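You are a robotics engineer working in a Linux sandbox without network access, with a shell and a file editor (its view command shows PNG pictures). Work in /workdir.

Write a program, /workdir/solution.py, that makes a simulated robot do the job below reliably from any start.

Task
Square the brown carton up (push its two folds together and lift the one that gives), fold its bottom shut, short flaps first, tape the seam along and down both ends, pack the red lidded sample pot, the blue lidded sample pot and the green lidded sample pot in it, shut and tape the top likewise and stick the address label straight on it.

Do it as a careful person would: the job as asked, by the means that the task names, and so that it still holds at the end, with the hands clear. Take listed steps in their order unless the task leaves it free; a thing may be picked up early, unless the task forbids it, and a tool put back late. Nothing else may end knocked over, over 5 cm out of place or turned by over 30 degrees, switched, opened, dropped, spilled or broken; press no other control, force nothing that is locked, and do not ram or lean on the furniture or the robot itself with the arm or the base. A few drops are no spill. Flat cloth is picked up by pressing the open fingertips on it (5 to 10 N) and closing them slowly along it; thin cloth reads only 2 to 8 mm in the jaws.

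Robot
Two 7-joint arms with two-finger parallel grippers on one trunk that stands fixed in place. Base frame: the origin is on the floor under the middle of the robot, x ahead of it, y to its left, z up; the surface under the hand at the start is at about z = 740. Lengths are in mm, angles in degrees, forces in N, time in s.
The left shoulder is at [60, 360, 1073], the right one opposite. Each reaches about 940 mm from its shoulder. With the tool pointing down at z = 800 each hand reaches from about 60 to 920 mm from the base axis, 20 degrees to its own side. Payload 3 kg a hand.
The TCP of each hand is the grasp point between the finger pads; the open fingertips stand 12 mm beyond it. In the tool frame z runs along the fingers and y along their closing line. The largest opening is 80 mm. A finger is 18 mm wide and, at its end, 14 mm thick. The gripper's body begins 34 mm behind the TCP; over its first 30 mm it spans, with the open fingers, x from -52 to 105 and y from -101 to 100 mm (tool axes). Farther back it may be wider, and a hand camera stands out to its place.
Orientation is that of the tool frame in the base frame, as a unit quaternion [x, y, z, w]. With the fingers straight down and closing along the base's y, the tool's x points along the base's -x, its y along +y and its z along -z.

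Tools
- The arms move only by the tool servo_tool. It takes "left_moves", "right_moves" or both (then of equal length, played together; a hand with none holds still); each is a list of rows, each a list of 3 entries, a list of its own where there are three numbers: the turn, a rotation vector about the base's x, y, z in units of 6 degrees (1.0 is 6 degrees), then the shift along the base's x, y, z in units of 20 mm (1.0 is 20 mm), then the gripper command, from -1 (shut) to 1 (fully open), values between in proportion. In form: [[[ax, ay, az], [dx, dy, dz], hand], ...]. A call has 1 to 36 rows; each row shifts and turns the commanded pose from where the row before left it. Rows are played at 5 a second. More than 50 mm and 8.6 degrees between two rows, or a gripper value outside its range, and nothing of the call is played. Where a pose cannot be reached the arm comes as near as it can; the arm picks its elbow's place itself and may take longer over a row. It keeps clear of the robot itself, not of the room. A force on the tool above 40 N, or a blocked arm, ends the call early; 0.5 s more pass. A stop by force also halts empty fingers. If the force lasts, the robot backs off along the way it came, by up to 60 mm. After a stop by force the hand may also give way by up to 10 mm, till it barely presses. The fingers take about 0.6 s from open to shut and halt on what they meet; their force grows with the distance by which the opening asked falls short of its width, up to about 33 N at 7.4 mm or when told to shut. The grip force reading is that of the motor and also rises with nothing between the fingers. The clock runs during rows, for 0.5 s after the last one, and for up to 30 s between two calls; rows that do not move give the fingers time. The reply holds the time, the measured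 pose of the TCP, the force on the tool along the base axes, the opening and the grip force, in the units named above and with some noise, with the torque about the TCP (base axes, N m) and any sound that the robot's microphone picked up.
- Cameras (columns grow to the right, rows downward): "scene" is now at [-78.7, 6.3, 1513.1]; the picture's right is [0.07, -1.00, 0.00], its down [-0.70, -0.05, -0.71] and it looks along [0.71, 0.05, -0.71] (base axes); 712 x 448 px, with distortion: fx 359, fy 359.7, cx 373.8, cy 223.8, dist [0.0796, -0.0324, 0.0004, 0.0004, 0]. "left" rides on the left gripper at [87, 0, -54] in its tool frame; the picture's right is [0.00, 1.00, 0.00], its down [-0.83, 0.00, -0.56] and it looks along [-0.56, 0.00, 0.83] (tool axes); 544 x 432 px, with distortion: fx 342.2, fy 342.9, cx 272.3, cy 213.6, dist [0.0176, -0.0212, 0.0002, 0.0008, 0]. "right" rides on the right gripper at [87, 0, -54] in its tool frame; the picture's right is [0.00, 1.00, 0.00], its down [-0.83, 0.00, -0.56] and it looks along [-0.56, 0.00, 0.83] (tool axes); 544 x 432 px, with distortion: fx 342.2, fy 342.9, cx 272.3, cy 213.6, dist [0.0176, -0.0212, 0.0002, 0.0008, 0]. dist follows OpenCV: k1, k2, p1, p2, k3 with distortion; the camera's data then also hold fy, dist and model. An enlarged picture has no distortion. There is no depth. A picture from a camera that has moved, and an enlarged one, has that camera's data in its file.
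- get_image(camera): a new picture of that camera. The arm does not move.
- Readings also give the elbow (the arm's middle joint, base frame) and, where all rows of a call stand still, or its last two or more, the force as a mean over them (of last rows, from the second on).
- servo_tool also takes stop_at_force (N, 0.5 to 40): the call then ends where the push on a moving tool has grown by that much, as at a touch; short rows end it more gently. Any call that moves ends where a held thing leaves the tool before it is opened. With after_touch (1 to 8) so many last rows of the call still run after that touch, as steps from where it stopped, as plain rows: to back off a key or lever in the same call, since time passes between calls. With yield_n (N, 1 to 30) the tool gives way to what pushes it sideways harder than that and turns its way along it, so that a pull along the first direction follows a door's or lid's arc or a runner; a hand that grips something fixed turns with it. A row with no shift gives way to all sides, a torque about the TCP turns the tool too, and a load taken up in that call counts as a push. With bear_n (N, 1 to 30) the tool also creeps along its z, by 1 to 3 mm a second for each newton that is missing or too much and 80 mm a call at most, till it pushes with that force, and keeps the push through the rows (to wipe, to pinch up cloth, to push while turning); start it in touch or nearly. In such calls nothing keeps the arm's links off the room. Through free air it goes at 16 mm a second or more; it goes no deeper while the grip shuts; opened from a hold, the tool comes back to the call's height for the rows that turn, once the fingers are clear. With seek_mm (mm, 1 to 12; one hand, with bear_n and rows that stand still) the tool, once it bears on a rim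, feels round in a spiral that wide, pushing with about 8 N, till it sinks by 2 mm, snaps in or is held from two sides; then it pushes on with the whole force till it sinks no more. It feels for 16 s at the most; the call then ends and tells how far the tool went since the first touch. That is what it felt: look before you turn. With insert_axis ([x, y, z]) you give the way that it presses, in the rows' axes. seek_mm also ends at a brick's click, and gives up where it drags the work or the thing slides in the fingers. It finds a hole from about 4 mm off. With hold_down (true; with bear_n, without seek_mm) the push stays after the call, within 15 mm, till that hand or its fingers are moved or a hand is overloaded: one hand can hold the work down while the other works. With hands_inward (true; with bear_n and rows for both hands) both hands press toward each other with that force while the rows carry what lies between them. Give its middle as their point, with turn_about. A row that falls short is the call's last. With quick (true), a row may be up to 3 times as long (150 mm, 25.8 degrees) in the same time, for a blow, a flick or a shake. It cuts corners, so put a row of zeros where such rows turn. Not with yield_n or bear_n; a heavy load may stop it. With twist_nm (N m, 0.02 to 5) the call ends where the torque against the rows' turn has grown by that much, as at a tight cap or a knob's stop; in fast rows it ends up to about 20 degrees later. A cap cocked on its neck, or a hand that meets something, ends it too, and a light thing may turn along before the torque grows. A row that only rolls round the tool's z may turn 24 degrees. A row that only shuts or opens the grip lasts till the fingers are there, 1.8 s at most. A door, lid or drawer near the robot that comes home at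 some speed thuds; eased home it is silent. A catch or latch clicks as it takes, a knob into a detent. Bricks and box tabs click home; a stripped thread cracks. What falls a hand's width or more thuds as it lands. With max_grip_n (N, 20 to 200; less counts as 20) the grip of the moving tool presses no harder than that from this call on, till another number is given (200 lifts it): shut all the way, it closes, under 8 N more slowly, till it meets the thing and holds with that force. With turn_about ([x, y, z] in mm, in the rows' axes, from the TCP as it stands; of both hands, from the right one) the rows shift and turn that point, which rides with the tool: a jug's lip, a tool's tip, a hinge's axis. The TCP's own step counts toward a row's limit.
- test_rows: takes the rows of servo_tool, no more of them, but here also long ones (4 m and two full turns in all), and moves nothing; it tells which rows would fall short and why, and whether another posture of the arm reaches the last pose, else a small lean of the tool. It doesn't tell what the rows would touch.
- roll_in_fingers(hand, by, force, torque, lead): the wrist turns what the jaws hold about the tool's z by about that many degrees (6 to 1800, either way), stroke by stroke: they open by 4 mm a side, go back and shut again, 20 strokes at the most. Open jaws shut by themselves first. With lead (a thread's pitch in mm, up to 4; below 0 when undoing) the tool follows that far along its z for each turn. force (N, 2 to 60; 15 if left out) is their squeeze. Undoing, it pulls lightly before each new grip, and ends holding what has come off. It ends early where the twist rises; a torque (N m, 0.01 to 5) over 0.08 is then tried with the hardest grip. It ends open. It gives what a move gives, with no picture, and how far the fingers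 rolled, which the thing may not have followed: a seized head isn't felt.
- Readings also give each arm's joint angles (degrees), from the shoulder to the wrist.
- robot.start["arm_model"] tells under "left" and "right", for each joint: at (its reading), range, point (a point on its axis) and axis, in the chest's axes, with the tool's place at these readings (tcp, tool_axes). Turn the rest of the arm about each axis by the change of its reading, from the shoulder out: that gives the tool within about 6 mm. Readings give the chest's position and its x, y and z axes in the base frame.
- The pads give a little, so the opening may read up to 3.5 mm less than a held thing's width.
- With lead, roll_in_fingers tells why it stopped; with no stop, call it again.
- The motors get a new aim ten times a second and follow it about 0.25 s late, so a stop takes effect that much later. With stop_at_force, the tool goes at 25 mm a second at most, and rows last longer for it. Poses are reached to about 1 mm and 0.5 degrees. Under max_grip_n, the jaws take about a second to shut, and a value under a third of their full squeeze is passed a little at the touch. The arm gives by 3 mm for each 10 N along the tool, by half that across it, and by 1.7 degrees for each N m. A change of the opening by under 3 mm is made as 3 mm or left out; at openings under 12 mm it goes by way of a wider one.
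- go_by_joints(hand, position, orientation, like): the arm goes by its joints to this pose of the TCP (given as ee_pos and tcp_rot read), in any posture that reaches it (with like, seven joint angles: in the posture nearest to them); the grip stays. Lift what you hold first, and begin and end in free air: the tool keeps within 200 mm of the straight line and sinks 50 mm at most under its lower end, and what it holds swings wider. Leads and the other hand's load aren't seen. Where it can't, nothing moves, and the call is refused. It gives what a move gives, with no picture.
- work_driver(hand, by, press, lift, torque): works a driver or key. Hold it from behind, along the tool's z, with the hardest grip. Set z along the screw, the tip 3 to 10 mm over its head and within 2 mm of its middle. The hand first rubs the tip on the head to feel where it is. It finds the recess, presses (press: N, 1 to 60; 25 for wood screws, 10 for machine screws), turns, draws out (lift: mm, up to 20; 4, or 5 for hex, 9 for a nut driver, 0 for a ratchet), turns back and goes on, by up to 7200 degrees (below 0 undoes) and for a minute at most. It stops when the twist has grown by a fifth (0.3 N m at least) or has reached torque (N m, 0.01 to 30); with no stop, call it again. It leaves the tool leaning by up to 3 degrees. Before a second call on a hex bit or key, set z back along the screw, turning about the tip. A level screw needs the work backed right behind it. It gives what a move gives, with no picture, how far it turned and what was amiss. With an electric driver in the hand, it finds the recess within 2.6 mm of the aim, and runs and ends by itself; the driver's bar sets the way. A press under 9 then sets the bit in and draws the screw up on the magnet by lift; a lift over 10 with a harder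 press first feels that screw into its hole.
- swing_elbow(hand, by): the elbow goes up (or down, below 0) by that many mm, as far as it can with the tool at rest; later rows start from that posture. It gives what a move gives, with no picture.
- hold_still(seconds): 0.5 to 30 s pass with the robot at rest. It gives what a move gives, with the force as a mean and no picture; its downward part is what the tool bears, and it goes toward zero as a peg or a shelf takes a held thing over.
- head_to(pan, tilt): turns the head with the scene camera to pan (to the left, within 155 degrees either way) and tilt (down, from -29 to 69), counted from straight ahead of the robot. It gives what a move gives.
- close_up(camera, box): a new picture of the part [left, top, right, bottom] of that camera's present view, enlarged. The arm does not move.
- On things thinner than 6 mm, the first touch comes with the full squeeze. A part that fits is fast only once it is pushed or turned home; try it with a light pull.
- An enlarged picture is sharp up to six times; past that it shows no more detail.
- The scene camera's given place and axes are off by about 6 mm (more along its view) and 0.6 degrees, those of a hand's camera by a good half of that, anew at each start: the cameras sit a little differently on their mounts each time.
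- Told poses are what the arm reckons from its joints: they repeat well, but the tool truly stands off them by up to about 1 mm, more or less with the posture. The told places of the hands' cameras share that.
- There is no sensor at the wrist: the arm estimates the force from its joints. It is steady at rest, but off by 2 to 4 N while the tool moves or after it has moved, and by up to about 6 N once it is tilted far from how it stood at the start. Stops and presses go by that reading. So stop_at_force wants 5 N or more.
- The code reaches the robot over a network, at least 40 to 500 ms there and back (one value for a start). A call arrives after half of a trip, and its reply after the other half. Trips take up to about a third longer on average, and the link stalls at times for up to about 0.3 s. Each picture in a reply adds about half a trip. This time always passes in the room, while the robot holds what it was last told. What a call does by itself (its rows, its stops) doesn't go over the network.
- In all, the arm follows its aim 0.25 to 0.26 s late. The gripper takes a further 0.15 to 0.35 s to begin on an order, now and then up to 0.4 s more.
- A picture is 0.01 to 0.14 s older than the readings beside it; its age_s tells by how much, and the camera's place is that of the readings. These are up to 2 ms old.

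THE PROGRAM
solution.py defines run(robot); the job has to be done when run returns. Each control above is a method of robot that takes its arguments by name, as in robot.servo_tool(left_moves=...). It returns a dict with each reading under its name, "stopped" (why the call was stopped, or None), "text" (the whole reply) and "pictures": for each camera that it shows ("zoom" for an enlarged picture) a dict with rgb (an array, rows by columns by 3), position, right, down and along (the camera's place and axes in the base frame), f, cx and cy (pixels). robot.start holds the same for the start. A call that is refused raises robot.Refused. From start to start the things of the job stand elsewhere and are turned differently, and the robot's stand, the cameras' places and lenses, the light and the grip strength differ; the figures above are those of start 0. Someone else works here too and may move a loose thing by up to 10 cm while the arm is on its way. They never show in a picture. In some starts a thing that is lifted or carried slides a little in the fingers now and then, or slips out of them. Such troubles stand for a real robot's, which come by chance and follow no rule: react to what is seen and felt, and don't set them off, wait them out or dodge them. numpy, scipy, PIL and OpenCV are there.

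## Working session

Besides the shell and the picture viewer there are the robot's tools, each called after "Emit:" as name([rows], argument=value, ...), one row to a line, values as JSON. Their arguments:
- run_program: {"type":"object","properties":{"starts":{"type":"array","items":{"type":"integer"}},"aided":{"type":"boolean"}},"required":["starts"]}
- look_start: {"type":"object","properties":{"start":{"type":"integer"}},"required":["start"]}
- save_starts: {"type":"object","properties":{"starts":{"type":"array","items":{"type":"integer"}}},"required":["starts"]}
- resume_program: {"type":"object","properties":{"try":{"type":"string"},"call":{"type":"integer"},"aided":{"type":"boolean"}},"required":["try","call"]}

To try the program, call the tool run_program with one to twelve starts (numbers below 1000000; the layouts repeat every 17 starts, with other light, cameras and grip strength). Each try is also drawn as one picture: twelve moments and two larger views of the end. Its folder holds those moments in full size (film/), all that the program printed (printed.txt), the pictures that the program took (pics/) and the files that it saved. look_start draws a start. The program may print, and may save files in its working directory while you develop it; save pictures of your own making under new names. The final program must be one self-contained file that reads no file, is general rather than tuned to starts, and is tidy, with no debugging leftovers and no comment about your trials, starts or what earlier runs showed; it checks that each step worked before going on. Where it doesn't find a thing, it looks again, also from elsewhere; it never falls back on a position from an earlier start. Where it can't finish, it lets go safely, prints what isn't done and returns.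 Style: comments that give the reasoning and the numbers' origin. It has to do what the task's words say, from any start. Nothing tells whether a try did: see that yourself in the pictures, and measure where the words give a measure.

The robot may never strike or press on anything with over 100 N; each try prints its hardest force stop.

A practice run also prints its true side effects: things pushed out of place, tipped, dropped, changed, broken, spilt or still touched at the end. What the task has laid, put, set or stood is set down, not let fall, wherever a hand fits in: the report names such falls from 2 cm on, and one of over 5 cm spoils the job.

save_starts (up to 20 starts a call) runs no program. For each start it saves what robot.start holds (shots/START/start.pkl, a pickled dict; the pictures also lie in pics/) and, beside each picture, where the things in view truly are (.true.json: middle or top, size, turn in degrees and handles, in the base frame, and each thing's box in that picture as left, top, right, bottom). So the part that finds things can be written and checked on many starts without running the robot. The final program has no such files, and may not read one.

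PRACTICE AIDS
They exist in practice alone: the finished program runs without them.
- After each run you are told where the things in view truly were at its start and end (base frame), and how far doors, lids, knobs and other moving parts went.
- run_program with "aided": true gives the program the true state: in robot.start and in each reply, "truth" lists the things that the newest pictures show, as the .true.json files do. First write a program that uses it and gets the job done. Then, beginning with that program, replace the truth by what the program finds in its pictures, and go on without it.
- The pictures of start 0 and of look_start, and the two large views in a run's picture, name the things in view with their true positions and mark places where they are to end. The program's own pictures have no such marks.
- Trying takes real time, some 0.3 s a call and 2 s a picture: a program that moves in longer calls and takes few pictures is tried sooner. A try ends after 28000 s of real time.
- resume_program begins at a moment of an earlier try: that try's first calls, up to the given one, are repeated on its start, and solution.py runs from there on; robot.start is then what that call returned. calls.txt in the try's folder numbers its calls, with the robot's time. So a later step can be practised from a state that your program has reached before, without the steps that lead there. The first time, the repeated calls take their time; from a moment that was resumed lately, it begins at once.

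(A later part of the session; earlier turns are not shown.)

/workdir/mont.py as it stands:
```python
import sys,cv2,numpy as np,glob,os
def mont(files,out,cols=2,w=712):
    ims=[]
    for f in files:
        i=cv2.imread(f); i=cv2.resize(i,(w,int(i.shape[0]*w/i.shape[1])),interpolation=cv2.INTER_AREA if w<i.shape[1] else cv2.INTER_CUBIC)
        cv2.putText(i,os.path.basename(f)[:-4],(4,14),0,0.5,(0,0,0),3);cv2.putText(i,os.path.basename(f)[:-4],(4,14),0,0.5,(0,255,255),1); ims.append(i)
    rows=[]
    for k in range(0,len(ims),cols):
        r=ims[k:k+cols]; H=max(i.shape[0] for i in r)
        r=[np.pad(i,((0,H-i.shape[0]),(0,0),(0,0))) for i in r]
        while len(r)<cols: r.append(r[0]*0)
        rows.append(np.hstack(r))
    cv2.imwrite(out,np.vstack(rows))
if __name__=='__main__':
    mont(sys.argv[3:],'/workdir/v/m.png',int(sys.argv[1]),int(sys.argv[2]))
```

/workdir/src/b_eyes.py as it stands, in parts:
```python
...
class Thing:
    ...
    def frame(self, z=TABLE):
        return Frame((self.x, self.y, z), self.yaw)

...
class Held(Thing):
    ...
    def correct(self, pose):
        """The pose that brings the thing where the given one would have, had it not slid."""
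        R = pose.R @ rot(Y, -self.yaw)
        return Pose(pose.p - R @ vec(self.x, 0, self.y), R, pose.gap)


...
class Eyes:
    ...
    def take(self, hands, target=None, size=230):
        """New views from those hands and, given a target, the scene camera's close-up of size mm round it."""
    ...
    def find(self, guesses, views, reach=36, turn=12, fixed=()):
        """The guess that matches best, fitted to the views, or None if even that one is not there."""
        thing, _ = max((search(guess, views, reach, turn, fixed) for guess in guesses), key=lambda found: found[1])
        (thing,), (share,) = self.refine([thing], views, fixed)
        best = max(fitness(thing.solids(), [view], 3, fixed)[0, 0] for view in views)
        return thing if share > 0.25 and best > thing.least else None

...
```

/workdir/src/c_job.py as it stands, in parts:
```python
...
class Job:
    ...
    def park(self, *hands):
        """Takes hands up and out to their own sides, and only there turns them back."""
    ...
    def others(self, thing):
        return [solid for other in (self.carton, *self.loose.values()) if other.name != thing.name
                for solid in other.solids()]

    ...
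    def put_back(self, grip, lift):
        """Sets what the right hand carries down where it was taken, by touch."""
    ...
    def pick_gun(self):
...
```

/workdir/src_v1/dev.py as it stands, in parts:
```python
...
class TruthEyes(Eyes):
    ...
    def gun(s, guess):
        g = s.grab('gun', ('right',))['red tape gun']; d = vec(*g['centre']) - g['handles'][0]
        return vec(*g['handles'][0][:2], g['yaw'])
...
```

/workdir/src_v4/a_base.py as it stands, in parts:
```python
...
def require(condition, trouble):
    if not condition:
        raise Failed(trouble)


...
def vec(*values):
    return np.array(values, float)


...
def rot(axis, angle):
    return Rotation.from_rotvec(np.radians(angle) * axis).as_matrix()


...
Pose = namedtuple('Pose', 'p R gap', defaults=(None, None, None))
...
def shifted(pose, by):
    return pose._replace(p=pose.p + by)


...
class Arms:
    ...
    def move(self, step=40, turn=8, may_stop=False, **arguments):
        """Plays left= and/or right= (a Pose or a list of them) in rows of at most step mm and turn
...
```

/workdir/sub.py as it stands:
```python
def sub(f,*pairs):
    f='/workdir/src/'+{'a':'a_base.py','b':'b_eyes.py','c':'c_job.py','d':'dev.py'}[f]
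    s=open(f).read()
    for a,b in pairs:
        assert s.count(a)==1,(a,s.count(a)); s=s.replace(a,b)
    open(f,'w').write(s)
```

```bash
cd /workdir; cat src/b_eyes.py | sed -n 330,560p; cat src/dev.py; cat exp.py; cat mk
```

```text
        shown[shown] = ~hidden(points[shown], self.eye, solids + self.blocks)
        return shown

    def edge_map(self, blur):
        """For each direction, how much nearer a pixel is to such an edge than its surroundings are."""
        if self._distances is None:
            xx, xy, yy = cv2.split(self.slopes)
            angle, contrast = np.arctan2(2 * xy, xx - yy) / 2, np.sqrt(xx + yy) / self.grain * 20
            dx, dy = (np.int16(contrast * part) for part in (np.cos(angle), np.sin(angle)))
            edges = cv2.Canny(dx, dy, 40, 70, L2gradient=True) > 0
            self._distances = [
                cv2.distanceTransform(np.uint8(~edges | (abs(nearest(np.degrees(angle), way, 180) - way) > 20)),
                                      cv2.DIST_L2, 3) for way in np.arange(self.BINS) * 180 / self.BINS]
        blur = int(np.clip(round(blur), 1, 16))
        if blur not in self._maps:
            near = [np.exp(-0.5 * (np.minimum(distance, 5 * blur) / blur) ** 2) for distance in self._distances]
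            self._maps[blur] = np.array([m - 0.7 * cv2.blur(m, (8 * blur + 9,) * 2) for m in near], np.float16)
        return self._maps[blur]

    def colour_map(self, colour):
        """From 0 to 1, how much each pixel has that colour."""
        if colour not in self._maps:
            light, a, b = cv2.split(self.lab)
            chroma = np.hypot(a, b)
            if colour == 'white':
                match = np.clip((light - 50) / 15, 0, 1) * np.clip((16 - chroma) / 6, 0, 1)
            else:
                hue, spread, least = COLOURS[colour]
                off = abs(nearest(np.degrees(np.arctan2(b, a)), hue, 360) - hue)
                match = np.clip((spread - off) / 10, 0, 1) * np.clip((chroma - least) / 6, 0, 1)
            self._maps[colour] = match
        return self._maps[colour]

    def in_hue(self, points, colour):
        """How many of the points show in the very hue of that colour: shaded card comes within 20 degrees of red."""
        u, v = (self.project(points).T + 0.5).astype(int)
        (hue, spread, _), (_, a, b) = COLOURS[colour], self.lab[v, u].T
        off = abs(nearest(np.degrees(np.arctan2(b, a)), hue, 360) - hue)
        return ((off < spread - 20) & (np.hypot(a, b) > 14)).sum()

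    def edges_near(self, pixels, normals, blur):
        """How far along its normal each pixel is from an edge that runs its way, and how sure that is."""
        reach = int(2.5 * blur + 2)
        shifts = np.arange(-reach, reach + 1)
        at = np.float32(pixels[:, None] + shifts[:, None] * normals[:, None])
        xx, xy, yy = np.moveaxis(cv2.remap(self.slopes, at[..., 0], at[..., 1], cv2.INTER_LINEAR), 2, 0)
        u, v = normals[:, :1], normals[:, 1:]
        across = np.maximum(u * u * xx + 2 * u * v * xy + v * v * yy, 0)
        contrast = np.sqrt(across) / self.grain
        before, here, after = contrast[:, :-2], contrast[:, 1:-1], contrast[:, 2:]
        peak = (here > before) & (here >= after)
        offsets = shifts[1:-1] + peak * (after - before) / (2 * np.maximum(2 * here - before - after, 1e-6))
        aligned = (across / (xx + yy + 1e-9))[:, 1:-1] ** 6
        weights = peak * aligned * here ** 2 / (here ** 2 + 9) * np.exp(-0.5 * (offsets / blur) ** 2)
        total = weights.sum(1)
        return (weights * offsets).sum(1) / (total + 1e-9), np.minimum(total, 1)


def fitness(solids, views, blur_mm, fixed=(), shifts=np.zeros((1, 3)), turns=(0,), pivot=np.zeros(3)):
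    """How well the solids match the views in edges and colour, for each turn about the pivot (rows) and
    each shift (columns). The fixed solids only hide them."""
    size = max(np.linalg.norm(solid.axes) for solid in solids)
    edges, faces = Marks(solids, size / 6), Marks(solids, size / 4, faces=True)
    colours = np.array([solid.colour or '' for solid in solids])[faces.index]
    score = np.zeros((len(turns), len(shifts)))
    for view in views:
        moved = np.float32(view.local(pivot + shifts) - view.local(pivot))[:, None]
        for marks in (edges, faces):
            points, ways = marks.on(solids)
            shown = ~hidden(points, view.eye, solids + list(fixed))
            if marks is faces:
                shown &= colours != ''
            if not shown.any():
                continue
            if marks is faces:
                names, layer = np.unique(colours[shown], return_inverse=True)
                maps = np.array([view.colour_map(name) for name in names]) * 0.4
            else:
                maps = view.edge_map(blur_mm * view.scale(solids[0].centre))
            for row, turn in enumerate(turns):
                R = rot(Z, turn)
                turned = (points[shown] - pivot) @ R.T + pivot
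                if marks is edges:
                    layer = view.layers(turned, ways[shown] @ R.T)
                pixels = view.pixels(np.float32(view.local(turned)) + moved)
                inside = view.inside(pixels)
                u, v = np.moveaxis((pixels * inside[..., None] + 0.5).astype(np.int32), 2, 0)
                score[row] += (maps[layer, v, u] * inside).mean(1, dtype=np.float32)
    return score / len(views)


def search(guess, views, reach, turn=0.0, fixed=()):
    """The best match within reach (along x and y) and turn of the guess: a coarse grid first, then a
    fine one round each of its three best places. Returns the thing and its fitness."""
    def tried(thing, reach, turn, step):
        xs, ys = (np.arange(-int(r / step), int(r / step) + 1) * step for r in np.broadcast_to(reach, 2))
        shifts = np.array(list(product(xs, ys, [0])))
        turns = steps(-turn, turn, step / 2) if turn and 'yaw' in thing.freedoms else [0.0]
        score = fitness(thing.solids(), views, 0.8 * step, fixed, shifts, turns, thing.frame().origin)
        while True:
            row, column = np.unravel_index(score.argmax(), score.shape)
            dx, dy, _ = shifts[column]
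            yield replace(thing, x=thing.x + dx, y=thing.y + dy, yaw=thing.yaw + turns[row]), score.max()
            score[:, np.linalg.norm(shifts - shifts[column], axis=1) < 2.5 * step] = -1

    step = 6.0 if isinstance(guess, Pot) else 12.0
    coarse = tried(guess, reach, turn, step)
    return max((next(tried(next(coarse)[0], step, min(turn, step / 2), step / 4)) for _ in range(3)),
               key=lambda found: found[1])


def flap_angle(carton, name, views):
    """The angle at which that flap makes the whole carton match best. Each 8 mm of edge in a picture counts
    once, for or against: else a shut flap, whose edges all lie on others, would match even where it is not."""
    marks, stretch = Marks(carton.solids(), 4), 8

    def match(angle):
        solids = replace(carton, **{name: angle}).solids()
        points, ways = marks.on(solids)
        # An edge of the tape can pass for the flap's rim, so the expected angle has a start of about that length.
        length = 260 * np.exp(-((angle - getattr(carton, name)) / 20) ** 2)
        for view in views:
            shown, scale = view.shows(points, solids), view.scale(carton.middle())
            pixels, layer = view.project(points[shown]), view.layers(points[shown], ways[shown])
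            u, v = (pixels.T + 0.5).astype(int)
            _, cell, sharing = np.unique(np.column_stack([pixels // (stretch * scale), layer]), axis=0,
                                         return_inverse=True, return_counts=True)
            # The map reads about 0.8 on an edge and 0 off it.
            length += stretch * ((view.edge_map(3 * scale)[layer, v, u] - 0.4) / sharing[cell.ravel()]).sum()
        return length

    return max(np.arange(-90, SHUT + 1, 6), key=match)


class Eyes:
    """Finds things by fitting their edges to pictures, and learns on the way how the cameras sit."""

    def __init__(self, arms):
        self.arms, self.scene = arms, None
        self.mounts = np.zeros((len(CAMERAS), 6))
        # The stated errors of the cameras' places and axes, as an information matrix.
        errors = np.array([[3, 3, 4, .3, .3, .3]] * 2 + [[5, 5, 9, .5, .5, .5]])
        self.known = np.diag(errors.ravel() ** -2.0)

    def view(self, camera, picture):
        blocks = [solid for hand in SIDE if hand != camera for solid in arm_solids(self.arms, hand)]
        return View(camera, picture, self.mounts[CAMERAS.index(camera)], blocks)

    def take(self, hands, target=None, size=230):
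        """New views from those hands and, given a target, the scene camera's close-up of size mm round it."""
        robot = self.arms.robot
        views = [self.view(hand, robot.get_image(camera=hand)['pictures'][hand]) for hand in hands]
        if target is not None:
            scene = self.scene = self.scene or self.view('scene', robot.get_image(camera='scene')['pictures']['scene'])
            centre, half = scene.project(target), size * scene.focal / scene.local(target)[2] * (1, 0.75)
            box = np.clip([centre - half, centre + half], 0, scene.size).astype(int).ravel().tolist()
            views.append(self.view('scene', robot.close_up(camera='scene', box=box)['pictures']['zoom']))
        return views

    def find(self, guesses, views, reach=36, turn=12, fixed=()):
        """The guess that matches best, fitted to the views, or None if even that one is not there."""
        thing, _ = max((search(guess, views, reach, turn, fixed) for guess in guesses), key=lambda found: found[1])
        (thing,), (share,) = self.refine([thing], views, fixed)
        best = max(fitness(thing.solids(), [view], 3, fixed)[0, 0] for view in views)
        return thing if share > 0.25 and best > thing.least else None

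    def still_there(self, thing, views, fixed=()):
        """Whether the thing is where it was, from views that may show only a part of it."""
        (seen,), (share,) = self.refine([thing], views, fixed)
        return share > 0.3 and seen.apart(thing) < 8

    def in_hand(self, held, views, xs, ys):
        """How a carried thing sits in the fingers, given the slides it may have made, or None if it is gone."""
        slides = product(xs, ys, range(-24, 25, 6))
        guesses = sorted((replace(held, x=x, y=y, yaw=yaw) for x, y, yaw in slides),
                         key=lambda guess: fitness(guess.solids(), views, 5)[0, 0])
        fits = [self.refine([guess], views, blurs=(8, 6, 5, 4, 3, 2, 2, 1.5, 1)) for guess in guesses[-5:]]
        likely = {share: held for (held,), (share,) in fits if share > 0.3 and held.x < max(xs) + 3}
        return likely[max(likely)] if likely else None

    def refine(self, things, views, fixed=(), blurs=(5, 4, 3, 3, 2, 2, 1.5, 1, 1), learn=False):
        """Pulls the things' edges onto the nearest edges in the views (Gauss-Newton, with the search
        narrowing). Returns the things and the share of each one's edges that were found."""
        things = list(things)
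        free = [(index, name) for index, thing in enumerate(things) for name in thing.freedoms]
        size = len(free) + self.mounts.size
        mounts = self.mounts.copy()
        marks = [Marks(thing.solids(), 9 if isinstance(thing, Carton) else 4) for thing in things]
        for blur in blurs:
            shapes = [thing.solids() for thing in things]
            normal, pull = np.zeros((size, size)), np.zeros(size)
            found, sought = np.zeros(len(things)), np.zeros(len(things))
            for index, thing in enumerate(things):
                points, ways = marks[index].on(shapes[index])
                nudged = {column: marks[index].on(replace(thing, **{name: getattr(thing, name) + 0.1}).solids())[0]
                          for column, (owner, name) in enumerate(free) if owner == index}
                for view in views:
                    shown = view.shows(points, sum(shapes, list(fixed)))
                    if shown.sum() < 5:
                        continue
                    seen, normals = view.local(points[shown]), view.normals(points[shown], ways[shown])
                    pixels, scale = view.pixels(seen), max(1.0, view.focal[0] / 700)
                    offsets, weights = view.edges_near(pixels, normals, blur * scale)
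                    changed = {column: view.local(others[shown]) for column, others in nudged.items()}
                    changes = [*np.eye(3), *(np.cross(np.radians(axis), seen) for axis in np.eye(3))]
                    for column, change in enumerate(changes, len(free) + 6 * CAMERAS.index(view.camera)):
                        changed[column] = seen - 0.1 * change
                    slopes = np.zeros((len(pixels), size))
                    for column, others in changed.items():
                        slopes[:, column] = ((view.pixels(others) - pixels) * normals).sum(1) / 0.1
                    found[index] += weights.sum()
                    sought[index] += len(weights)
                    # Neighbouring marks err alike, so a view counts as no more than 25 readings good to a pixel.
                    weights = weights * min(0.3, 25 / len(weights)) / scale ** 2
                    normal += slopes.T @ (slopes * weights[:, None])
                    pull += slopes.T @ (offsets * weights)
            normal += np.diag([0.02] * len(free) + [0] * self.mounts.size)
            normal[len(free):, len(free):] += self.known
            pull[len(free):] -= self.known @ (self.mounts - mounts).ravel()
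            step = np.linalg.solve(normal, pull)
            for (index, name), change in zip(free, step):
                things[index] = replace(things[index], **{name: getattr(things[index], name) + change})
            self.mounts += step[len(free):].reshape(self.mounts.shape)
        if learn:
            self.known = np.linalg.inv(np.linalg.inv(normal)[len(free):, len(free):])
        else:
            self.mounts[:] = mounts
        return things, found / np.maximum(sought, 30)


# ======================= development harness =======================
import pickle, os, json, traceback, copy, dataclasses
np.set_printoptions(precision=1, suppress=True, linewidth=200)
CFG = json.load(open('/workdir/cfg.json'))
import builtins, warnings
warnings.simplefilter('ignore'); SAID = {}
def print(*a, **k):
    with open('log.txt', 'a') as f: builtins.print(*a, file=f)
    SAID[str(a[0])] = SAID.get(str(a[0]), 0) + 1
    if CFG.get('quiet') and SAID[str(a[0])] > 3: return
    if not CFG.get('quiet') or str(a[0]).startswith(('FAILED', 'Not ', 'Done', 'Trying', 'Stopped', 'The label', '!')): builtins.print(*a)
ORDER = []
class Proxy:
    def __init__(s, robot, n):
        s.r, s.n, s.start, s.T, s.shots, s.Refused = robot, n, robot.start, {}, [], robot.Refused; s.last = robot.start
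    def __getattr__(s, name):
        if name.startswith('__'): raise AttributeError(name)
        f = getattr(s.r, name)
        def call(**k):
            n = int(CFG.get('trace', 0)); keys = [a for a in k if a.endswith('_moves')]
            if not n or name != 'servo_tool': return call1(**k)
            line = [x.lineno for x in traceback.extract_stack() if x.name not in ('move', 'both', 'call', 'nudge', 'roll', '_', '<lambda>')][-1]
< truncated lines 253-261 >
...']).astype(int), np.round(r[h + '_force']).astype(int)) for h in SIDE], r['right_finger_gap'], ang, r['right_wrist_torque'][1], *[l[7:] for l in r['text'].split('\n') if l.startswith('heard:')])
                if JOB[0] and r is not None: said += [l for l in r['text'].split('\n') if l.startswith('heard:')]
                if r['stopped'] or 'short by' in r['text']: break
            r = dict(r); r['text'] = '\n'.join([l for l in r['text'].split('\n') if not l.startswith('heard:')] + said)
            return r
        def call1(**k):
            r = f(**k); s.n += 1
            where = [(x.name, x.lineno) for x in traceback.extract_stack() if x.name not in ('move', 'both', 'call', 'call1', 'nudge', 'roll', '_', '<lambda>')][-1]
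            if r.get('stopped') and not k.get('stop_at_force') == 6: print('! STOP', s.n, where, r['stopped'][:70], *[r[h + x] for h in SIDE for x in ('_ee_pos', '_force', '_wrist_torque', '_joint angles', '_elbow')])
            if 'short by' in r['text']: print('! SHORT', s.n, where, [l[-120:] for l in r['text'].split('\n') if 'short by' in l], r['left_joint angles'], r['right_joint angles'])
            if name == 'go_by_joints': print('   joints', k['hand'], s.last[k['hand'] + '_joint angles'], '->', r[k['hand'] + '_joint angles'], 'off', np.array(r[k['hand'] + '_ee_pos']) - k['position'], '%.1fs' % (r['time'] - s.last['time']), r['text'][:150].replace('\n', '|') if CFG.get('joints') else '')
            for l in r['text'].split('\n'):
                if l.startswith('heard:') and set(l[6:].replace(',', ' ').split()) - {'rip'}: print('!   heard' if 'thud' in l or 'crack' in l else '   heard', s.n, where, l[6:])
            if 'left_force' in r:
                s.last = r
                for h in SIDE:
                    j = r[h + '_joint angles']
                    if CFG.get('jl') and h == 'left' and name in ('servo_tool', 'go_by_joints') and j != s.__dict__.get('jl') and ('left_moves' in k or 'like' in k): s.__dict__['jl'] = j; print('   J', where[1], np.round(j).astype(int).tolist())
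                    if max(abs(j[0]), abs(j[2]), abs(j[4])) > 155 or abs(j[1]) > 93 or j[5] < -25 or not -200 < j[6] < 114: print('   near limit', where, h, j)
            if r.get('truth'):
                t = r['truth']; t = t['things'] if isinstance(t, dict) else t
                s.T.update({x['name'].replace('brown carton ', ''): x for x in t})
            for cam in r.get('pictures') or {}: s.shots.append(len(ORDER)); ORDER.append(cam); pickle.dump(ORDER, open('order.pkl', 'wb'))
            if 'left_force' in r:
                for h in SIDE: s.fmax[h] = max(s.fmax[h], np.linalg.norm(r[h + '_force']))
                if CFG.get('forces') and name == 'servo_tool' and CFG.get('l0', 0) <= where[1] <= CFG.get('l1', 1e9) and max(np.linalg.norm(r[h + '_force']) for h in SIDE) > CFG['forces']: print('    F', where, r['left_force'], r['right_force'], r['right_finger_gap'], np.round(r['right_ee_pos']), [l for l in r['text'].split('\n') if l.startswith('heard')], r['right_wrist_torque'], *([r['right_joint angles'], r['left_joint angles'], r['left_ee_pos'], r['left_wrist_torque']] if CFG.get('joints') else ()))
                if CFG.get('shots') and name == 'servo_tool' and CFG.get('l0', 0) <= where[1] <= CFG.get('l1', 1e9):
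                    c = JOB[0].eyes.scene.project(JOB[0].top_frame().point(CFG.get('sx', -110), 0, -10)); w = CFG['shots']
                    s.T = {}; s.close_up(camera='scene', box=[int(c[0] - w), int(c[1] - w * .75), int(c[0] + w), int(c[1] + w * .75)])
                    g = s.T.get('red tape gun')
                    if g: print('      gun', JOB[0].top_frame().local(vec(*g['centre'])), JOB[0].top_frame().local(vec(*g['handles'][0])), {k: v for k, v in g.items() if k not in ('centre', 'handles', 'name', 'box', 'size')})
            return r
        return call
def true_carton(T, guess):
    c = T['brown carton']
    if guess.rests_on == 'side':
        w = T.get('left wall') or T.get('right wall')
        yaw = c['yaw']
        if 'left wall' in T and 'right wall' in T:
            d = vec(*T['right wall']['centre']) - T['left wall']['centre']; yaw = np.degrees(np.arctan2(d[1], d[0]))
        return Carton(c['centre'][0], c['centre'][1], yaw, 'side', w['now'] if w else 180 - T['back wall']['now'])
    def pairs(a, b):
        out = [(vec(*T[a + ' %s flap' % e]['pivot']), vec(*T[b + ' %s flap' % e]['pivot'])) for e in ('top', 'bottom') if a + ' %s flap' % e in T and b + ' %s flap' % e in T]
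        wa = 'brown carton' if a == 'front' else a + ' wall'
        if wa in T and b + ' wall' in T: out.append((vec(*T[wa]['centre']), vec(*T[b + ' wall']['centre'])))
        return np.array(out).reshape(-1, 2, 3)
    L, W = pairs('left', 'right'), pairs('front', 'back')
    if guess.rests_on == 'end':
        m = (vec(*c['centre']) + T['back wall']['centre']) / 2 if 'back wall' in T else (vec(*T['left wall']['centre']) + T['right wall']['centre']) / 2
        ax = [T[k]['axis'] for k in T if k.startswith(('left ', 'right ')) and 'flap' in k][0]
        return Carton(m[0], m[1], nearest(np.degrees(np.arctan2(ax[1], ax[0])) - 90, 0, 180), 'end', **ALL_SHUT)
    m = np.concatenate([L, W]).mean((0, 1))
    ang = lambda d: np.degrees(np.arctan2(d[1], d[0]))
    yaw = nearest(ang((L[:, 1] - L[:, 0]).mean(0)), guess.yaw, 180) if len(L) else guess.yaw
    shear = nearest(ang((W[:, 1] - W[:, 0]).mean(0)) - yaw, 90, 180) if len(W) else guess.shear
    fl = [getattr(guess, n) for n in FLAPS]; R = rot(Z, yaw)
    for k, t in T.items():
        if 'flap' in k and t['pivot'][2] > 830:
            d = R.T @ (vec(*t['pivot']) - m)
            fl[(0 if d[0] > 0 else 1) if abs(d[0]) > abs(d[1]) else (2 if d[1] > 0 else 3)] = t['now']
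    return Carton(m[0], m[1], yaw, guess.rests_on, shear, *fl)
def true_of(t, T):
    try:
        if isinstance(t, Carton): return true_carton(T, t)
        if isinstance(t, Gun): g = T['red tape gun']; return Gun(*g['handles'][0][:2], g['yaw'])
        if isinstance(t, Pot): return replace(t, x=T[t.colour + ' lidded sample pot']['centre'][0], y=T[t.colour + ' lidded sample pot']['centre'][1])
        if isinstance(t, (Label, Feeder)): l = T['address label']; return replace(t, x=l['centre'][0], y=l['centre'][1], yaw=nearest(l['yaw'] + 90, t.yaw, 180))
    except Exception: return None
def show(t):
    if t is None: return 'None'
    names = ('x', 'y', 'yaw') + ((('shear',) + (FLAPS if t.rests_on in CREASE_Z else ())) if isinstance(t, Carton) else ())
    s = '%s %s' % (getattr(t, 'rests_on', getattr(t, 'name', 'held')), np.array([getattr(t, n) for n in names]))
    u = true_of(t, JOB[0].arms.robot.T)
    if u:
        e = np.array([getattr(t, n) - getattr(u, n) for n in names]); s += ' err %s' % e
        if abs(e[:4]).max() > 6 or abs(e).max() > 12: s += ' <<<'
    return ' '.join(s.split())
GUN = [0]; LOOKS = []; STAGE = ['']; JOB = [None]
def wrap(cls, name):
    def deco(f):
        old = getattr(cls, name); setattr(cls, name, lambda s, *a, **k: f(old, s, *a, **k))
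    return deco
def caller(): return [x.name for x in traceback.extract_stack() if x.name not in ('<lambda>', '_', 'caller', 'take')][-3:]
@wrap(Eyes, 'take')
def _(old, s, *a, **k):
    r = s.arms.robot; r.shots = []; who = caller()
    if not (who[-1] in ('look', 'survey') and LOOKS and LOOKS[-1]['n'] >= r.n - 1 and LOOKS[-1]['who'] == who): r.T = {}
    v = old(s, *a, **k)
    LOOKS.append(dict(kind=k.pop('kind', who[-1]), who=who, n=r.n, stage=STAGE[0], read={k: v for k, v in s.arms.read.items() if k not in ('pictures', 'truth', 'arm_model')}, shots=r.shots, T=copy.deepcopy(r.T), mounts=s.mounts.copy(), known=s.known.copy(), carton=JOB[0].carton and JOB[0].carton.__dict__, expected=JOB[0].expected and JOB[0].expected.__dict__))
    pickle.dump(LOOKS, open('looks.pkl', 'wb')); return v
@wrap(Eyes, 'refine')
def _(old, s, *a, **k):
    o = old(s, *a, **k); s.shares = o[1]; s.seen = o[0]; return o
@wrap(Eyes, 'find')
def _(old, s, guesses, views, reach=36, turn=12, fixed=()):
    o = old(s, guesses, views, reach, turn, fixed); t = s.seen[0]
    if not o or not isinstance(t, Carton): print('   find' if o else '! not found', caller()[-1], show(t), 'q %.2f best %.2f' % (s.shares[0], max(fitness(t.solids(), [v], 3, fixed)[0, 0] for v in views)))
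    return o
@wrap(Eyes, 'still_there')
def _(old, s, *a, **k):
    o = old(s, *a, **k); print('   still' if o else '! gone', show(s.seen[0]), 'q %.2f d %.1f' % (s.shares[0], s.seen[0].apart(a[0]))); return o
@wrap(Eyes, 'in_hand')
def _(old, s, *a, **k):
    o = old(s, *a, **k)
    if o and isinstance(o.thing, Gun): o = replace(o, x=o.x + CFG.get('gunx', 0))
    print('   in hand' if o else '! not in hand', show(o or s.seen[0]), 'q %.2f' % s.shares[0]); return o
@wrap(Job, 'inspect_gun')
def _(old, s):
    o = old(s); print('!   roller moved' if o > 7 else '    roller moved', '%.1f' % o); return o
@wrap(Job, 'look')
def _(old, s, *a, **k):
    o = old(s, *a, **k); t = show(o); print('!  look' if '<<<' in t else '   look', caller()[-1], t, 'q %.2f' % s.eyes.shares[0]); return o
def snap(job, kind):
    a = job.arms; job.eyes.take(['right']); LOOKS[-1]['kind'] = kind
    T = a.robot.T; R, p = a.attitude('right'), a.place('right')
    if kind.startswith('gun') and 'red tape gun' in T:
        g = T['red tape gun']; h, c = R.T @ (vec(*g['handles'][0]) - p), R.T @ (vec(*g['centre']) - p); d = h - c; yaw = -np.degrees(np.arctan2(d[2], d[0])); t = h - rot(Y, yaw) @ vec(GUN_GRIP, 0, -2); v = vec(t[0], t[2], yaw)
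        ch = abs(v - GUN[0]).max() if kind != 'gun lifted' else abs(v).max() - 1; GUN[0] = v
        print('!   slid' if ch > 2.2 or abs(h[1]) > 3 else '   ', kind, v, 'y %.0f' % h[1], a.gap('right'), 'FL', a.force('left'), T.get('brown carton', {}).get('centre'))
    if kind.startswith('pot'):
        for n, t in T.items():
            if 'pot' in n and t['centre'][2] > 880: v = R.T @ (vec(*t['centre']) - p); print('!   slid' if abs(v - (-6.5, 0, 22)).max() > 4 else '   ', kind, v, t.get('tilt'), a.gap('right'))
Job.snap = snap
@wrap(Arms, 'move')
def _(old, s, *a, **k):
    o = old(s, *a, **k)
    lines = [x.lineno for x in traceback.extract_stack()]
    for key in [k for k in CFG if k.startswith('fail')]:
        if CFG[key] in lines: CFG[key] = -1; raise Failed('injected ' + key)
    return o
def pack_(x):
    if dataclasses.is_dataclass(x): return ('thing', type(x).__name__, x.__dict__)
    return {k: pack_(v) for k, v in x.items()} if isinstance(x, dict) else x
def unpack_(x):
    if isinstance(x, tuple) and x and isinstance(x[0], str) and x[0] == 'thing': return globals()[x[1]](**x[2])
    return {k: unpack_(v) for k, v in x.items()} if isinstance(x, dict) else x
if CFG.get('exp'): exec(open('/workdir/exp.py').read())
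def run(robot):
    st = pickle.load(open(CFG['state'], 'rb')) if CFG.get('state') else None
    p = Proxy(robot, st['n'] if st else 0); p.fmax = {h: 0 for h in SIDE}
    if st and 'left_ee_pos' not in p.start: p.start = st['read']
    job = JOB[0] = Job(p)
    if st:
        job.arms.aim = {h: Pose(*v) for h, v in st['aim'].items()}
        job.__dict__.update(unpack_(st['job'])); job.eyes.mounts[:], job.eyes.known = st['eyes']
    for i, (name, step) in enumerate(job.plan()):
        if st and i < st['i']: continue
        if i >= CFG.get('stop', 99): return
        if i:
            d = pack_({k: v for k, v in job.__dict__.items() if k not in ('arms', 'eyes', 'release', 'gun')})
            pickle.dump(dict(i=i, n=p.n, job=d, aim={h: tuple(v) for h, v in job.arms.aim.items()}, read={k: v for k, v in job.arms.read.items() if k not in ('pictures', 'truth')},
                             eyes=(job.eyes.mounts, job.eyes.known)), open('state%02d.pkl' % i, 'wb'))
        STAGE[0] = name; p.fmax = {h: 0 for h in SIDE}
        print('%d %s [call %d t%.0f]' % (i, name, p.n, job.arms.read.get('time', 0)))
        try: job.attempt(step, int(CFG.get('tries', 3)))
        except Exception as e:
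            print('FAILED', i, traceback.format_exc(limit=-3)[-900:] if not isinstance(e, Failed) else (e, [f.lineno for f in traceback.extract_tb(e.__traceback__)][1:]))
            p.get_image(camera='scene'); p.close_up(camera='scene', box=[280, 110, 520, 290]); return
        print('   fmax %.0f %.0f' % tuple(p.fmax.values()), job.arms.sounds or ''); job.arms.sounds.clear()
    print('Done.')
# Opens the fingers on purpose at a chosen row after a pick, once for each thing, as a slip would look.
DROPS = {'red pot': CFG.get('d0'), 'blue pot': CFG.get('d1'), 'green pot': CFG.get('d2'), 'tape gun': CFG.get('d3')}
LEFT = [None]
@wrap(Job, 'pick')
def _(old, s, name, *a):
    g = old(s, name, *a)
    if name != 'tape gun' or not CFG.get('late'): LEFT[0] = DROPS.pop(name, None)
    return g
@wrap(Job, 'lay_strip')
def _(old, s, *a):
    o = old(s, *a)
    if CFG.get('late'): LEFT[0] = DROPS.pop('tape gun', None)
    return o
@wrap(Arms, 'call')
def _(old, s, tool, **k):
    if LEFT[0] is not None and 'right_moves' in k:
        rows, n = k['right_moves'], int(LEFT[0])
        if n < len(rows):
            LEFT[0] = None
            old(s, tool, right_moves=rows[:n] + [[rows[n][0], rows[n][1], 0.6]] + [[[0, 0, 0], [0, 0, 0], 0.6]] * 2 + [[[0, 0, 0], [0, 0, 0], -1]] * 4)
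            s.adopt('right'); raise Failed('let fall')
        LEFT[0] -= len(rows)
    return old(s, tool, **k)
@wrap(Job, 'pots_inside')
def _(old, s):
    o = old(s); print('! inside', o, {n[:4]: (t['centre'], t.get('tilt')) for n, t in s.arms.robot.T.items() if 'pot' in n}); return o
@wrap(Job, 'plan')
def _(old, s):
    p = old(s)
    if CFG.get('oldplan'): del p[6]
    return p
@wrap(Job, 'push_back')
def _(old, s):
    if not CFG.get('mislay'): return old(s)
    g = s.pick_gun()
    s.put_back(Pose(g.p + vec(10, -20, 0), rot(Z, CFG['mislay']) @ g.R, g.gap), 170); s.park()
#!/bin/bash
# mk [truth] [stop=N] [from RUN STAGE] | final
cd /workdir
python3 - "$@" <<'P'
import sys,json,glob,pickle
a=sys.argv[1:]; cfg={}
src=''.join(open('src/'+f).read() for f in ('a_base.py','b_eyes.py','c_job.py'))
SNAPS={"grip), self.return_gun":'gun lifted',"before = replace(self.gun, hand=self.arms.aim['right'])":'gun aside','top |= roll((87, 8, -15), (30, 8, -10))':'gun mid','Pose(R=frame.R @ tilted @ R)])':'pot held'}
if 'final' not in a:
    for k,v in SNAPS.items(): assert src.count(k)==1,k; src=src.replace(k,k+'; self.snap(%r)'%v)
    src+=open('src/dev.py').read()
for i,x in enumerate(a):
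    if x in('truth','joints','quiet'): cfg[x]=1
    if '=' in x: k,v=x.split('='); cfg[k]=float(v)
    if x=='from':
        r=(a[i+1]+':*').split(':'); d=glob.glob('runs/%03d_start%s'%(int(r[0]),r[1]))[0]; cfg['state']='/workdir/%s/state%02d.pkl'%(d,int(a[i+2]))
        print('resume',d[5:],'call',pickle.load(open(cfg['state'],'rb'))['n'])
json.dump(cfg,open('cfg.json','w')); open('solution.py','w').write(src); compile(src,'s','exec')
P
```

```bash
cd /workdir; cat src/a_base.py; cat endpics.py; cat runs/132/log.txt | tail -40
```

```text
"""Squares a flat carton, tapes its bottom, packs three pots, tapes its top and labels it.

Lengths are in mm, angles in degrees, forces in N.
"""
from collections import namedtuple
from contextlib import suppress
from dataclasses import dataclass, replace
from itertools import product

import cv2
import numpy as np
from scipy.spatial.transform import Rotation

X, Y, Z = np.eye(3)
SIDE = {'left': 1, 'right': -1}      # sign of y on each hand's own side

TABLE = 740.0
BOARD_TOP = TABLE + 8

# The carton, as measured: inside length and width, card thickness, flap height, and the distance
# of the flaps' creases from the middle of the walls (the short flaps fold in under the long ones).
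LENGTH, WIDTH, CARD, FLAP = 200.0, 140.0, 3.5, 70.0
LONG_CREASE, SHORT_CREASE = 55.5, 51.75
HALF_L, HALF_W = (LENGTH + CARD) / 2, (WIDTH + CARD) / 2      # from the axis to the creases
CREASE_Z = {'flaps': TABLE + 71 + 2 * LONG_CREASE, 'bottom': TABLE + CARD / 2 + 2 * LONG_CREASE}
FLAT_LEFT, FLAT_RIGHT = -101.0, 241.0     # the flat carton's folds, from the middle of its lower wall

POT_RADIUS, POT_HEIGHT = 24.0, 43.0
HANDLE_HEIGHT = 29.0                      # of the middle of the tape gun's handle where it lies
FEEDER_TOP = BOARD_TOP + 75
LABEL_LENGTH, LABEL_WIDTH, TAPE_WIDTH = 100.0, 76.0, 48.0

# The gripper: the fingertips stand TIP beyond the TCP and are 2 * FINGER wide and THICK thick.
TIP, FINGER, THICK = 12.5, 9.0, 14.0
CAMERA_AT = np.array([87.0, 0, -54])
STIFFNESS = 2.1         # N a millimetre, of a hand and the carton that it presses on


class Failed(Exception):
    """A step did not go as planned."""


class OutOfReach(Failed):
    """A joint came to its end on the way."""


def require(condition, trouble):
    if not condition:
        raise Failed(trouble)


# ---------------------------------------------------------------------------------------- geometry

def vec(*values):
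    return np.array(values, float)


def unit(v):
    return np.asarray(v, float) / np.linalg.norm(v)


def cosd(angle):
    return np.cos(np.radians(angle))


def sind(angle):
    return np.sin(np.radians(angle))


def rot(axis, angle):
    return Rotation.from_rotvec(np.radians(angle) * axis).as_matrix()


def turn_of(R):
    """Rotation vector in degrees."""
    return np.degrees(Rotation.from_matrix(R).as_rotvec())


def nearest(angle, wanted, period):
    """The angle, changed by whole periods to lie as near as it can to the wanted one."""
    return wanted + (angle - wanted + period / 2) % period - period / 2


def steps(first, last, step):
    return np.linspace(first, last, max(2, int(np.ceil(abs(last - first) / step)) + 1))


def down(camera):
    """Fingers straight down, with the hand camera (the tool's x) on the given level side."""
    return np.column_stack([camera, np.cross(-Z, camera), -Z])


def leaning(side, angle, camera):
    """As down(), with the wrist leaning to the left (side 1) or right (side -1)."""
    return rot(X, -side * angle) @ down(camera)


DOWN = down(-X)

# A waypoint of the TCP; what is left out stays as it was.
Pose = namedtuple('Pose', 'p R gap', defaults=(None, None, None))


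class Frame:
    """Axes that stand on the table, turned by yaw about the vertical."""

    def __init__(self, origin, yaw):
        self.origin, self.R = np.asarray(origin, float), rot(Z, yaw)

    def point(self, x, y, z):
        return self.origin + self.R @ vec(x, y, z)

    def local(self, point):
        return self.R.T @ (point - self.origin)

    def tips(self, at, R, gap, x=0.0, y=0.0):
        """The pose that brings the point (x, y) of the fingertips' plane to a place in this frame."""
        R = self.R @ R
        return Pose(self.point(*at) - R @ vec(x, y, TIP), R, gap)


def shifted(pose, by):
    return pose._replace(p=pose.p + by)


# -------------------------------------------------------------------------------------------- arms

class Arms:
    """Moves the hands through waypoints and keeps track of what they were last told."""

    def __init__(self, robot):
        self.robot = robot
        self.read = robot.start
        self.sounds = []
        self.aim = {hand: Pose(self.place(hand), self.attitude(hand), 80.0) for hand in SIDE}

    def place(self, hand):
        return np.array(self.read[hand + '_ee_pos'], float)

    def attitude(self, hand):
        return Rotation.from_quat(self.read[hand + '_tcp_rot']).as_matrix()

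    def force(self, hand):
        return np.array(self.read[hand + '_force'], float)

    def torque(self, hand):
        return np.array(self.read[hand + '_wrist_torque'], float)

    def gap(self, hand):
        return self.read[hand + '_finger_gap']

    def call(self, tool, **arguments):
        self.read = getattr(self.robot, tool)(**arguments)
        for line in self.read['text'].split('\n'):
            if line.startswith('heard:'):
                self.sounds += [sound.strip() for sound in line[6:].split(',')]
        return self.read

    def adopt(self, hand):
        """Takes the measured pose for the commanded one, as the robot does after a stop."""
        self.aim[hand] = Pose(self.place(hand), self.attitude(hand), self.aim[hand].gap)

    def reached(self, hand, pose, first, last):
        """How far the hand has come on a path: the value for which pose(value) is nearest to it."""
        return min(steps(first, last, 1), key=lambda value: np.linalg.norm(pose(value).p - self.place(hand)))

    def go_by_joints(self, hand, pose, like):
        """Takes the hand through free air to a pose, in the posture nearest to the given joint angles."""
        reply = self.call('go_by_joints', hand=hand, position=pose.p.tolist(), like=list(like),
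                          orientation=Rotation.from_matrix(pose.R).as_quat().tolist())
        self.aim[hand] = pose._replace(gap=self.aim[hand].gap)
        if np.linalg.norm(self.place(hand) - pose.p) > 2.5:
            self.adopt(hand)
        require(not reply['stopped'], reply['stopped'])

    def unwind(self, hand, limit):
        """Near the shoulder, the arm's first and third joints wind up against each other till one of
        them is at its end. Past the limit they are turned back, which needs free air round the hand."""
        joints = self.read[hand + '_joint angles']
        if max(abs(joints[0]), abs(joints[2])) > limit:
            self.go_by_joints(hand, self.aim[hand], [0, 0, 0, joints[3], 0, 60, joints[6]])

    def move(self, step=40, turn=8, may_stop=False, **arguments):
        """Plays left= and/or right= (a Pose or a list of them) in rows of at most step mm and turn
        degrees. Returns whether the robot stopped early, which is an error unless may_stop is set."""
        paths = {hand: arguments.pop(hand) for hand in SIDE if hand in arguments}
        paths = {hand: [path] if isinstance(path, Pose) else path for hand, path in paths.items()}
        aim, rows = dict(self.aim), {hand: [] for hand in paths}
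        for index in range(max(map(len, paths.values()))):
            goals = {}
            for hand, path in paths.items():
                given = path[index] if index < len(path) else Pose()
                goals[hand] = Pose(*(old if new is None else new for old, new in zip(aim[hand], given)))
            count = max(self._rows_needed(aim[hand], goals[hand], step, turn) for hand in paths)
            for hand in paths:
                rows[hand] += self._rows(aim[hand], goals[hand], count)
            aim.update(goals)
        for first in range(0, max(map(len, rows.values())), 36):
            batch = {hand + '_moves': rows[hand][first:first + 36] for hand in paths}
            reply = self.call('servo_tool', **batch, **arguments)
            short = 'short by' in reply['text']
            if reply['stopped'] or short:
                self.aim = aim
                for hand in SIDE if reply['stopped'] else paths:      # a stop also slackens the other hand
                    self.adopt(hand)
                if not reply['stopped']:
                    raise OutOfReach('a pose was out of reach')
                require(may_stop, reply['stopped'])
                return True
        self.aim = aim
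        return False

    def both(self, pose, values, **arguments):
        """Moves both hands through pose(side, value) for each of the values."""
        paths = {hand: [pose(side, *np.atleast_1d(value)) for value in values] for hand, side in SIDE.items()}
        return self.move(**paths, **arguments)

    def nudge(self, hand, by, **arguments):
        return self.move(**{hand: shifted(self.aim[hand], by)}, **arguments)

    @staticmethod
    def _rows_needed(start, goal, step, turn):
        angle = np.linalg.norm(turn_of(goal.R @ DOWN.T) - turn_of(start.R @ DOWN.T))
        return max(1, int(np.ceil(max(np.linalg.norm(goal.p - start.p) / step, angle / turn) - 1e-6)))

    @staticmethod
    def _rows(start, goal, count):
        # Attitudes are blended as turns away from DOWN, so the wrist always rolls through the middle
        # of its range and never the other way round into its stop.
        turns = np.linspace(turn_of(start.R @ DOWN.T), turn_of(goal.R @ DOWN.T), count + 1)
        attitudes = Rotation.from_rotvec(np.radians(turns))
        turns = np.degrees((attitudes[1:] * attitudes[:-1].inv()).as_rotvec())
        shift = (goal.p - start.p) / count
        return [[(turn / 6).tolist(), (shift / 20).tolist(), goal.gap / 40 - 1] for turn in turns]

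import sys,glob,re,os
from mont import mont
def pics(run):
    return sorted(glob.glob(f'runs/{run}/pics/*.png'))
def go(runs,out='v/m.png'):
    files=[]
    for r in runs:
        P=pics(r); Z=[p for p in P if 'zoom' in p]
        # bottom taped: first left,right,zoom triple after the gun; packed: look after pots
        trip=[i for i in range(2,len(P)) if 'zoom' in P[i] and 'right' in P[i-1] and 'left' in P[i-2]]
        n=[int(os.path.basename(P[i])[:3]) for i in trip]
        bot=[i for i,k in zip(trip,n) if k>170][0]
        packed=[i for i,k in zip(trip,n) if k>250][0]
        files+=[P[bot],P[packed-1],P[trip[-1]],P[trip[-1]-2]]
    mont(files,out,4,400)
if __name__=='__main__': go(sys.argv[1:])cat: runs/132/log.txt: No such file or directory
```

```bash
cd /workdir; cat > /tmp/ed.py <<'E'
from sub import sub
sub('c',
("        self.homes = {}             # where each of them lay when it was first taken\n",
 "        self.homes = {}             # where those lay that have been taken and not put back\n"),
('''    def put_back(self, grip, lift):
        """Sets what''','''    def put_back(self, name, grip, lift):
        """Sets what'''),
('''            arms.move(right=Pose(gap=grip.gap))
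            arms.move(right=shifted(grip, 150 * Z), step=20)
''','''            arms.move(right=Pose(gap=grip.gap))
            self.homes.pop(name, None)
            arms.move(right=shifted(grip, 150 * Z), step=20)
'''),
("self.put_back(self.gun.correct(self.gun.grip), 250)","self.put_back('tape gun', self.gun.correct(self.gun.grip), 250)"),
('''        """The gun lies in its place, unless it has slipped out on its way back there."""
        home = self.homes['tape gun']
        self.park()
        if not self.eyes.find([home], self.eyes.take((), home.frame().origin, 260), fixed=self.others(home)):
            self.put_back(self.pick_gun(), 170)
            self.park()
''','''        """Brings the gun to its place if it has slipped out on the way back there."""
        if 'tape gun' in self.homes:
            self.put_back('tape gun', self.pick_gun(), 170)
            self.park()
            require('tape gun' not in self.homes, 'the tape gun has slipped out again')
'''),
('''        self.release = lambda: (arms.move(right=Pose(vec(*arms.aim['right'].p[:2], carry))), self.put_back(grip, 190))
''','''        self.release = back_on_board
'''),
('''            return Pose(at, rot(Z, turns[np.argmin(blocked)]) @ R, 58)

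''','''            return Pose(at, rot(Z, turns[np.argmin(blocked)]) @ R, 58)

        def back_on_board():
            arms.move(right=Pose(vec(*arms.aim['right'].p[:2], carry)))
            self.put_back(name, grip, 190)

'''),
)
E
python3 /tmp/ed.py 2>&1 || PYTHONPATH=/workdir python3 /tmp/ed.py; grep -n "homes\|put_back" src/c_job.py; ls runs | tail -8; ls runs/125_start79 runs/118_start36 | head -60
```

```text
45:        self.homes = {}             # where those lay that have been taken and not put back
176:            grip, home = grip_of(thing), self.homes.setdefault(name, thing)
189:    def put_back(self, name, grip, lift):
197:            self.homes.pop(name, None)
711:        self.put_back('tape gun', self.gun.correct(self.gun.grip), 250)
715:        if 'tape gun' in self.homes:
716:            self.put_back('tape gun', self.pick_gun(), 170)
718:            require('tape gun' not in self.homes, 'the tape gun has slipped out again')
769:        inside = self.pots_inside() if 'red pot' in self.homes else set()
807:            self.put_back(name, grip, 190)
125_start89
126_start74
127_start74
128_start36
129_start36
130_start36
131_start36
132_start36
runs/118_start36:
calls.txt
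film
film.png
log.txt
looks.pkl
order.pkl
pics
printed.txt
solution.py
state01.pkl
state02.pkl
state03.pkl
state04.pkl
state05.pkl
state06.pkl
state07.pkl
state08.pkl
state09.pkl
state10.pkl
state11.pkl
state12.pkl
state13.pkl

runs/125_start79:
calls.txt
film
film.png
pics
printed.txt
solution.py
```

```bash
cd /workdir; python3 - <<'E'
s=open('exp.py').read()
s=s.replace("""    s.put_back(Pose(g.p + vec(10, -20, 0), rot(Z, CFG['mislay']) @ g.R, g.gap), 170); s.park()""","""    h = s.homes['tape gun']
    s.put_back('tape gun', Pose(g.p + vec(10, -20, 0), rot(Z, CFG['mislay']) @ g.R, g.gap), 170); s.park(); s.homes['tape gun'] = h""")
open('exp.py','w').write(s)
E
./mk quiet exp=1 oldplan=1 mislay=65 from 118:36 13; sed -n 186,200p src/c_job.py
```

```text
resume 118_start36 call 357
            arms.move(right=Pose(grip.p + heights[-1] * Z))
        raise Failed(f'the {name} cannot be picked up')

    def put_back(self, name, grip, lift):
        """Sets what the right hand carries down where it was taken, by touch."""
        arms, held = self.arms, grip._replace(gap=None)
        self.release = None
        if arms.gap('right') > 10:      # else it has slipped out on the way
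            arms.move(right=[shifted(held, lift * Z), shifted(held, 30 * Z)])
            arms.move(right=shifted(held, -5 * Z), step=4, stop_at_force=6, may_stop=True)
            arms.move(right=Pose(gap=grip.gap))
            self.homes.pop(name, None)
            arms.move(right=shifted(grip, 150 * Z), step=20)

    def top_frame(self):
```

Emit:
resume_program(try="118_start36", call=357, aided=true)

```text
start 36: the program ran to its end; ended at 825 s after 36 calls; force stops 0; side effects: none; picture: runs/133_start36/film.png
truly, at the start (base frame, mm): brown carton middle [674.0, 77.0, 742.0], turned -83.0 degrees; red lidded sample pot middle [582.0, -216.0, 770.0], turned -93.0 degrees; brown carton inside top [624.0, 71.0, 813.0], turned -83.0 degrees; blue lidded sample pot middle [662.0, -220.0, 770.0], turned -93.0 degrees; green lidded sample pot middle [741.0, -224.0, 770.0], turned -93.0 degrees; address label middle [712.0, 337.0, 823.0], turned -101.0 degrees; label feeder middle [745.0, 331.0, 785.0], turned -101.0 degrees; label board middle [729.0, 334.0, 744.0], turned -101.0 degrees; brown carton left wall middle [670.0, 107.0, 748.0], turned to 2.0 degrees (shut 90.0, open 0.0); brown carton left bottom flap middle [583.0, 97.0, 748.0], turned to 0.0 degrees (shut 90.0, open 0.0); brown carton left top flap middle [757.0, 118.0, 748.0], turned to 0.0 degrees (shut 90.0, open 0.0); brown carton front bottom flap middle [583.0, 66.0, 742.0], turned to 0.0 degrees (shut 90.0, open 0.0); brown carton front top flap middle [764.0, 88.0, 742.0], turned to 0.0 degrees (shut 90.0, open 0.0); brown carton back bottom flap middle [600.0, -73.0, 751.0], turned to 0.0 degrees (shut 90.0, open 0.0); brown carton back wall middle [690.0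, -62.0, 751.0], turned to 178.0 degrees (shut 90.0, open 0.0); red tape gun middle [694.0, -347.0, 777.0], turned -3.0 degrees
truly, at the end (base frame, mm): brown carton middle [602.0, -68.0, 797.0], turned 176.0 degrees; address label middle [606.0, 34.0, 855.0], turned -94.0 degrees; red tape gun middle [691.0, -349.0, 777.0], turned -4.0 degrees; label feeder middle [747.0, 331.0, 785.0], turned -101.0 degrees; sample board middle [702.0, -308.0, 744.0], turned -93.0 degrees; brown carton front top flap middle [605.0, -32.0, 853.0], turned to 90.2 degrees (shut 90.0, open 0.0); label board middle [731.0, 334.0, 744.0], turned -101.0 degrees; brown carton right top flap middle [539.0, 10.0, 849.0], turned to 89.9 degrees (shut 90.0, open 0.0); brown carton back top flap middle [604.0, 40.0, 853.0], turned to 90.2 degrees (shut 90.0, open 0.0); brown carton left top flap middle [670.0, -3.0, 849.0], turned to 89.9 degrees (shut 90.0, open 0.0); brown carton back wall middle [607.0, 76.0, 797.0], turned to 92.8 degrees (shut 90.0, open 0.0); brown carton right wall middle [503.0, 12.0, 797.0], turned to 87.2 degrees (shut 90.0, open 0.0)
truly, parts that move: brown carton left wall turns from 90 (shut) to 0 (open) degrees: 2 at the start, 2 to 87.2 on the way, 87.2 at the end; brown carton left bottom flap turns from 90 (shut) to 0 (open) degrees: 0 at the start, 0 to 0 on the way, 0 at the end; brown carton left top flap turns from 90 (shut) to 0 (open) degrees: 0 at the start, 0 to 89.9 on the way, 89.9 at the end; brown carton front bottom flap turns from 90 (shut) to 0 (open) degrees: 0 at the start, 0 to 90 on the way, 90 at the end; brown carton front top flap turns from 90 (shut) to 0 (open) degrees: 0 at the start, 0 to 90.2 on the way, 90.2 at the end;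 brown carton back bottom flap turns from 90 (shut) to 0 (open) degrees: 0 at the start, 0 to 90 on the way, 90 at the end; brown carton back wall turns from 90 (shut) to 0 (open) degrees: 178 at the start, 92.8 to 178 on the way, 92.8 at the end; brown carton back top flap turns from 90 (shut) to 0 (open) degrees: 90.2 at the start, 90.2 to 90.2 on the way, 90.2 at the end
! gone tape gun [ 557.6 -357.2 8.5] err [-84.4 81.8 -52.5] <<< q 0.25 d 2.1
Done.
```

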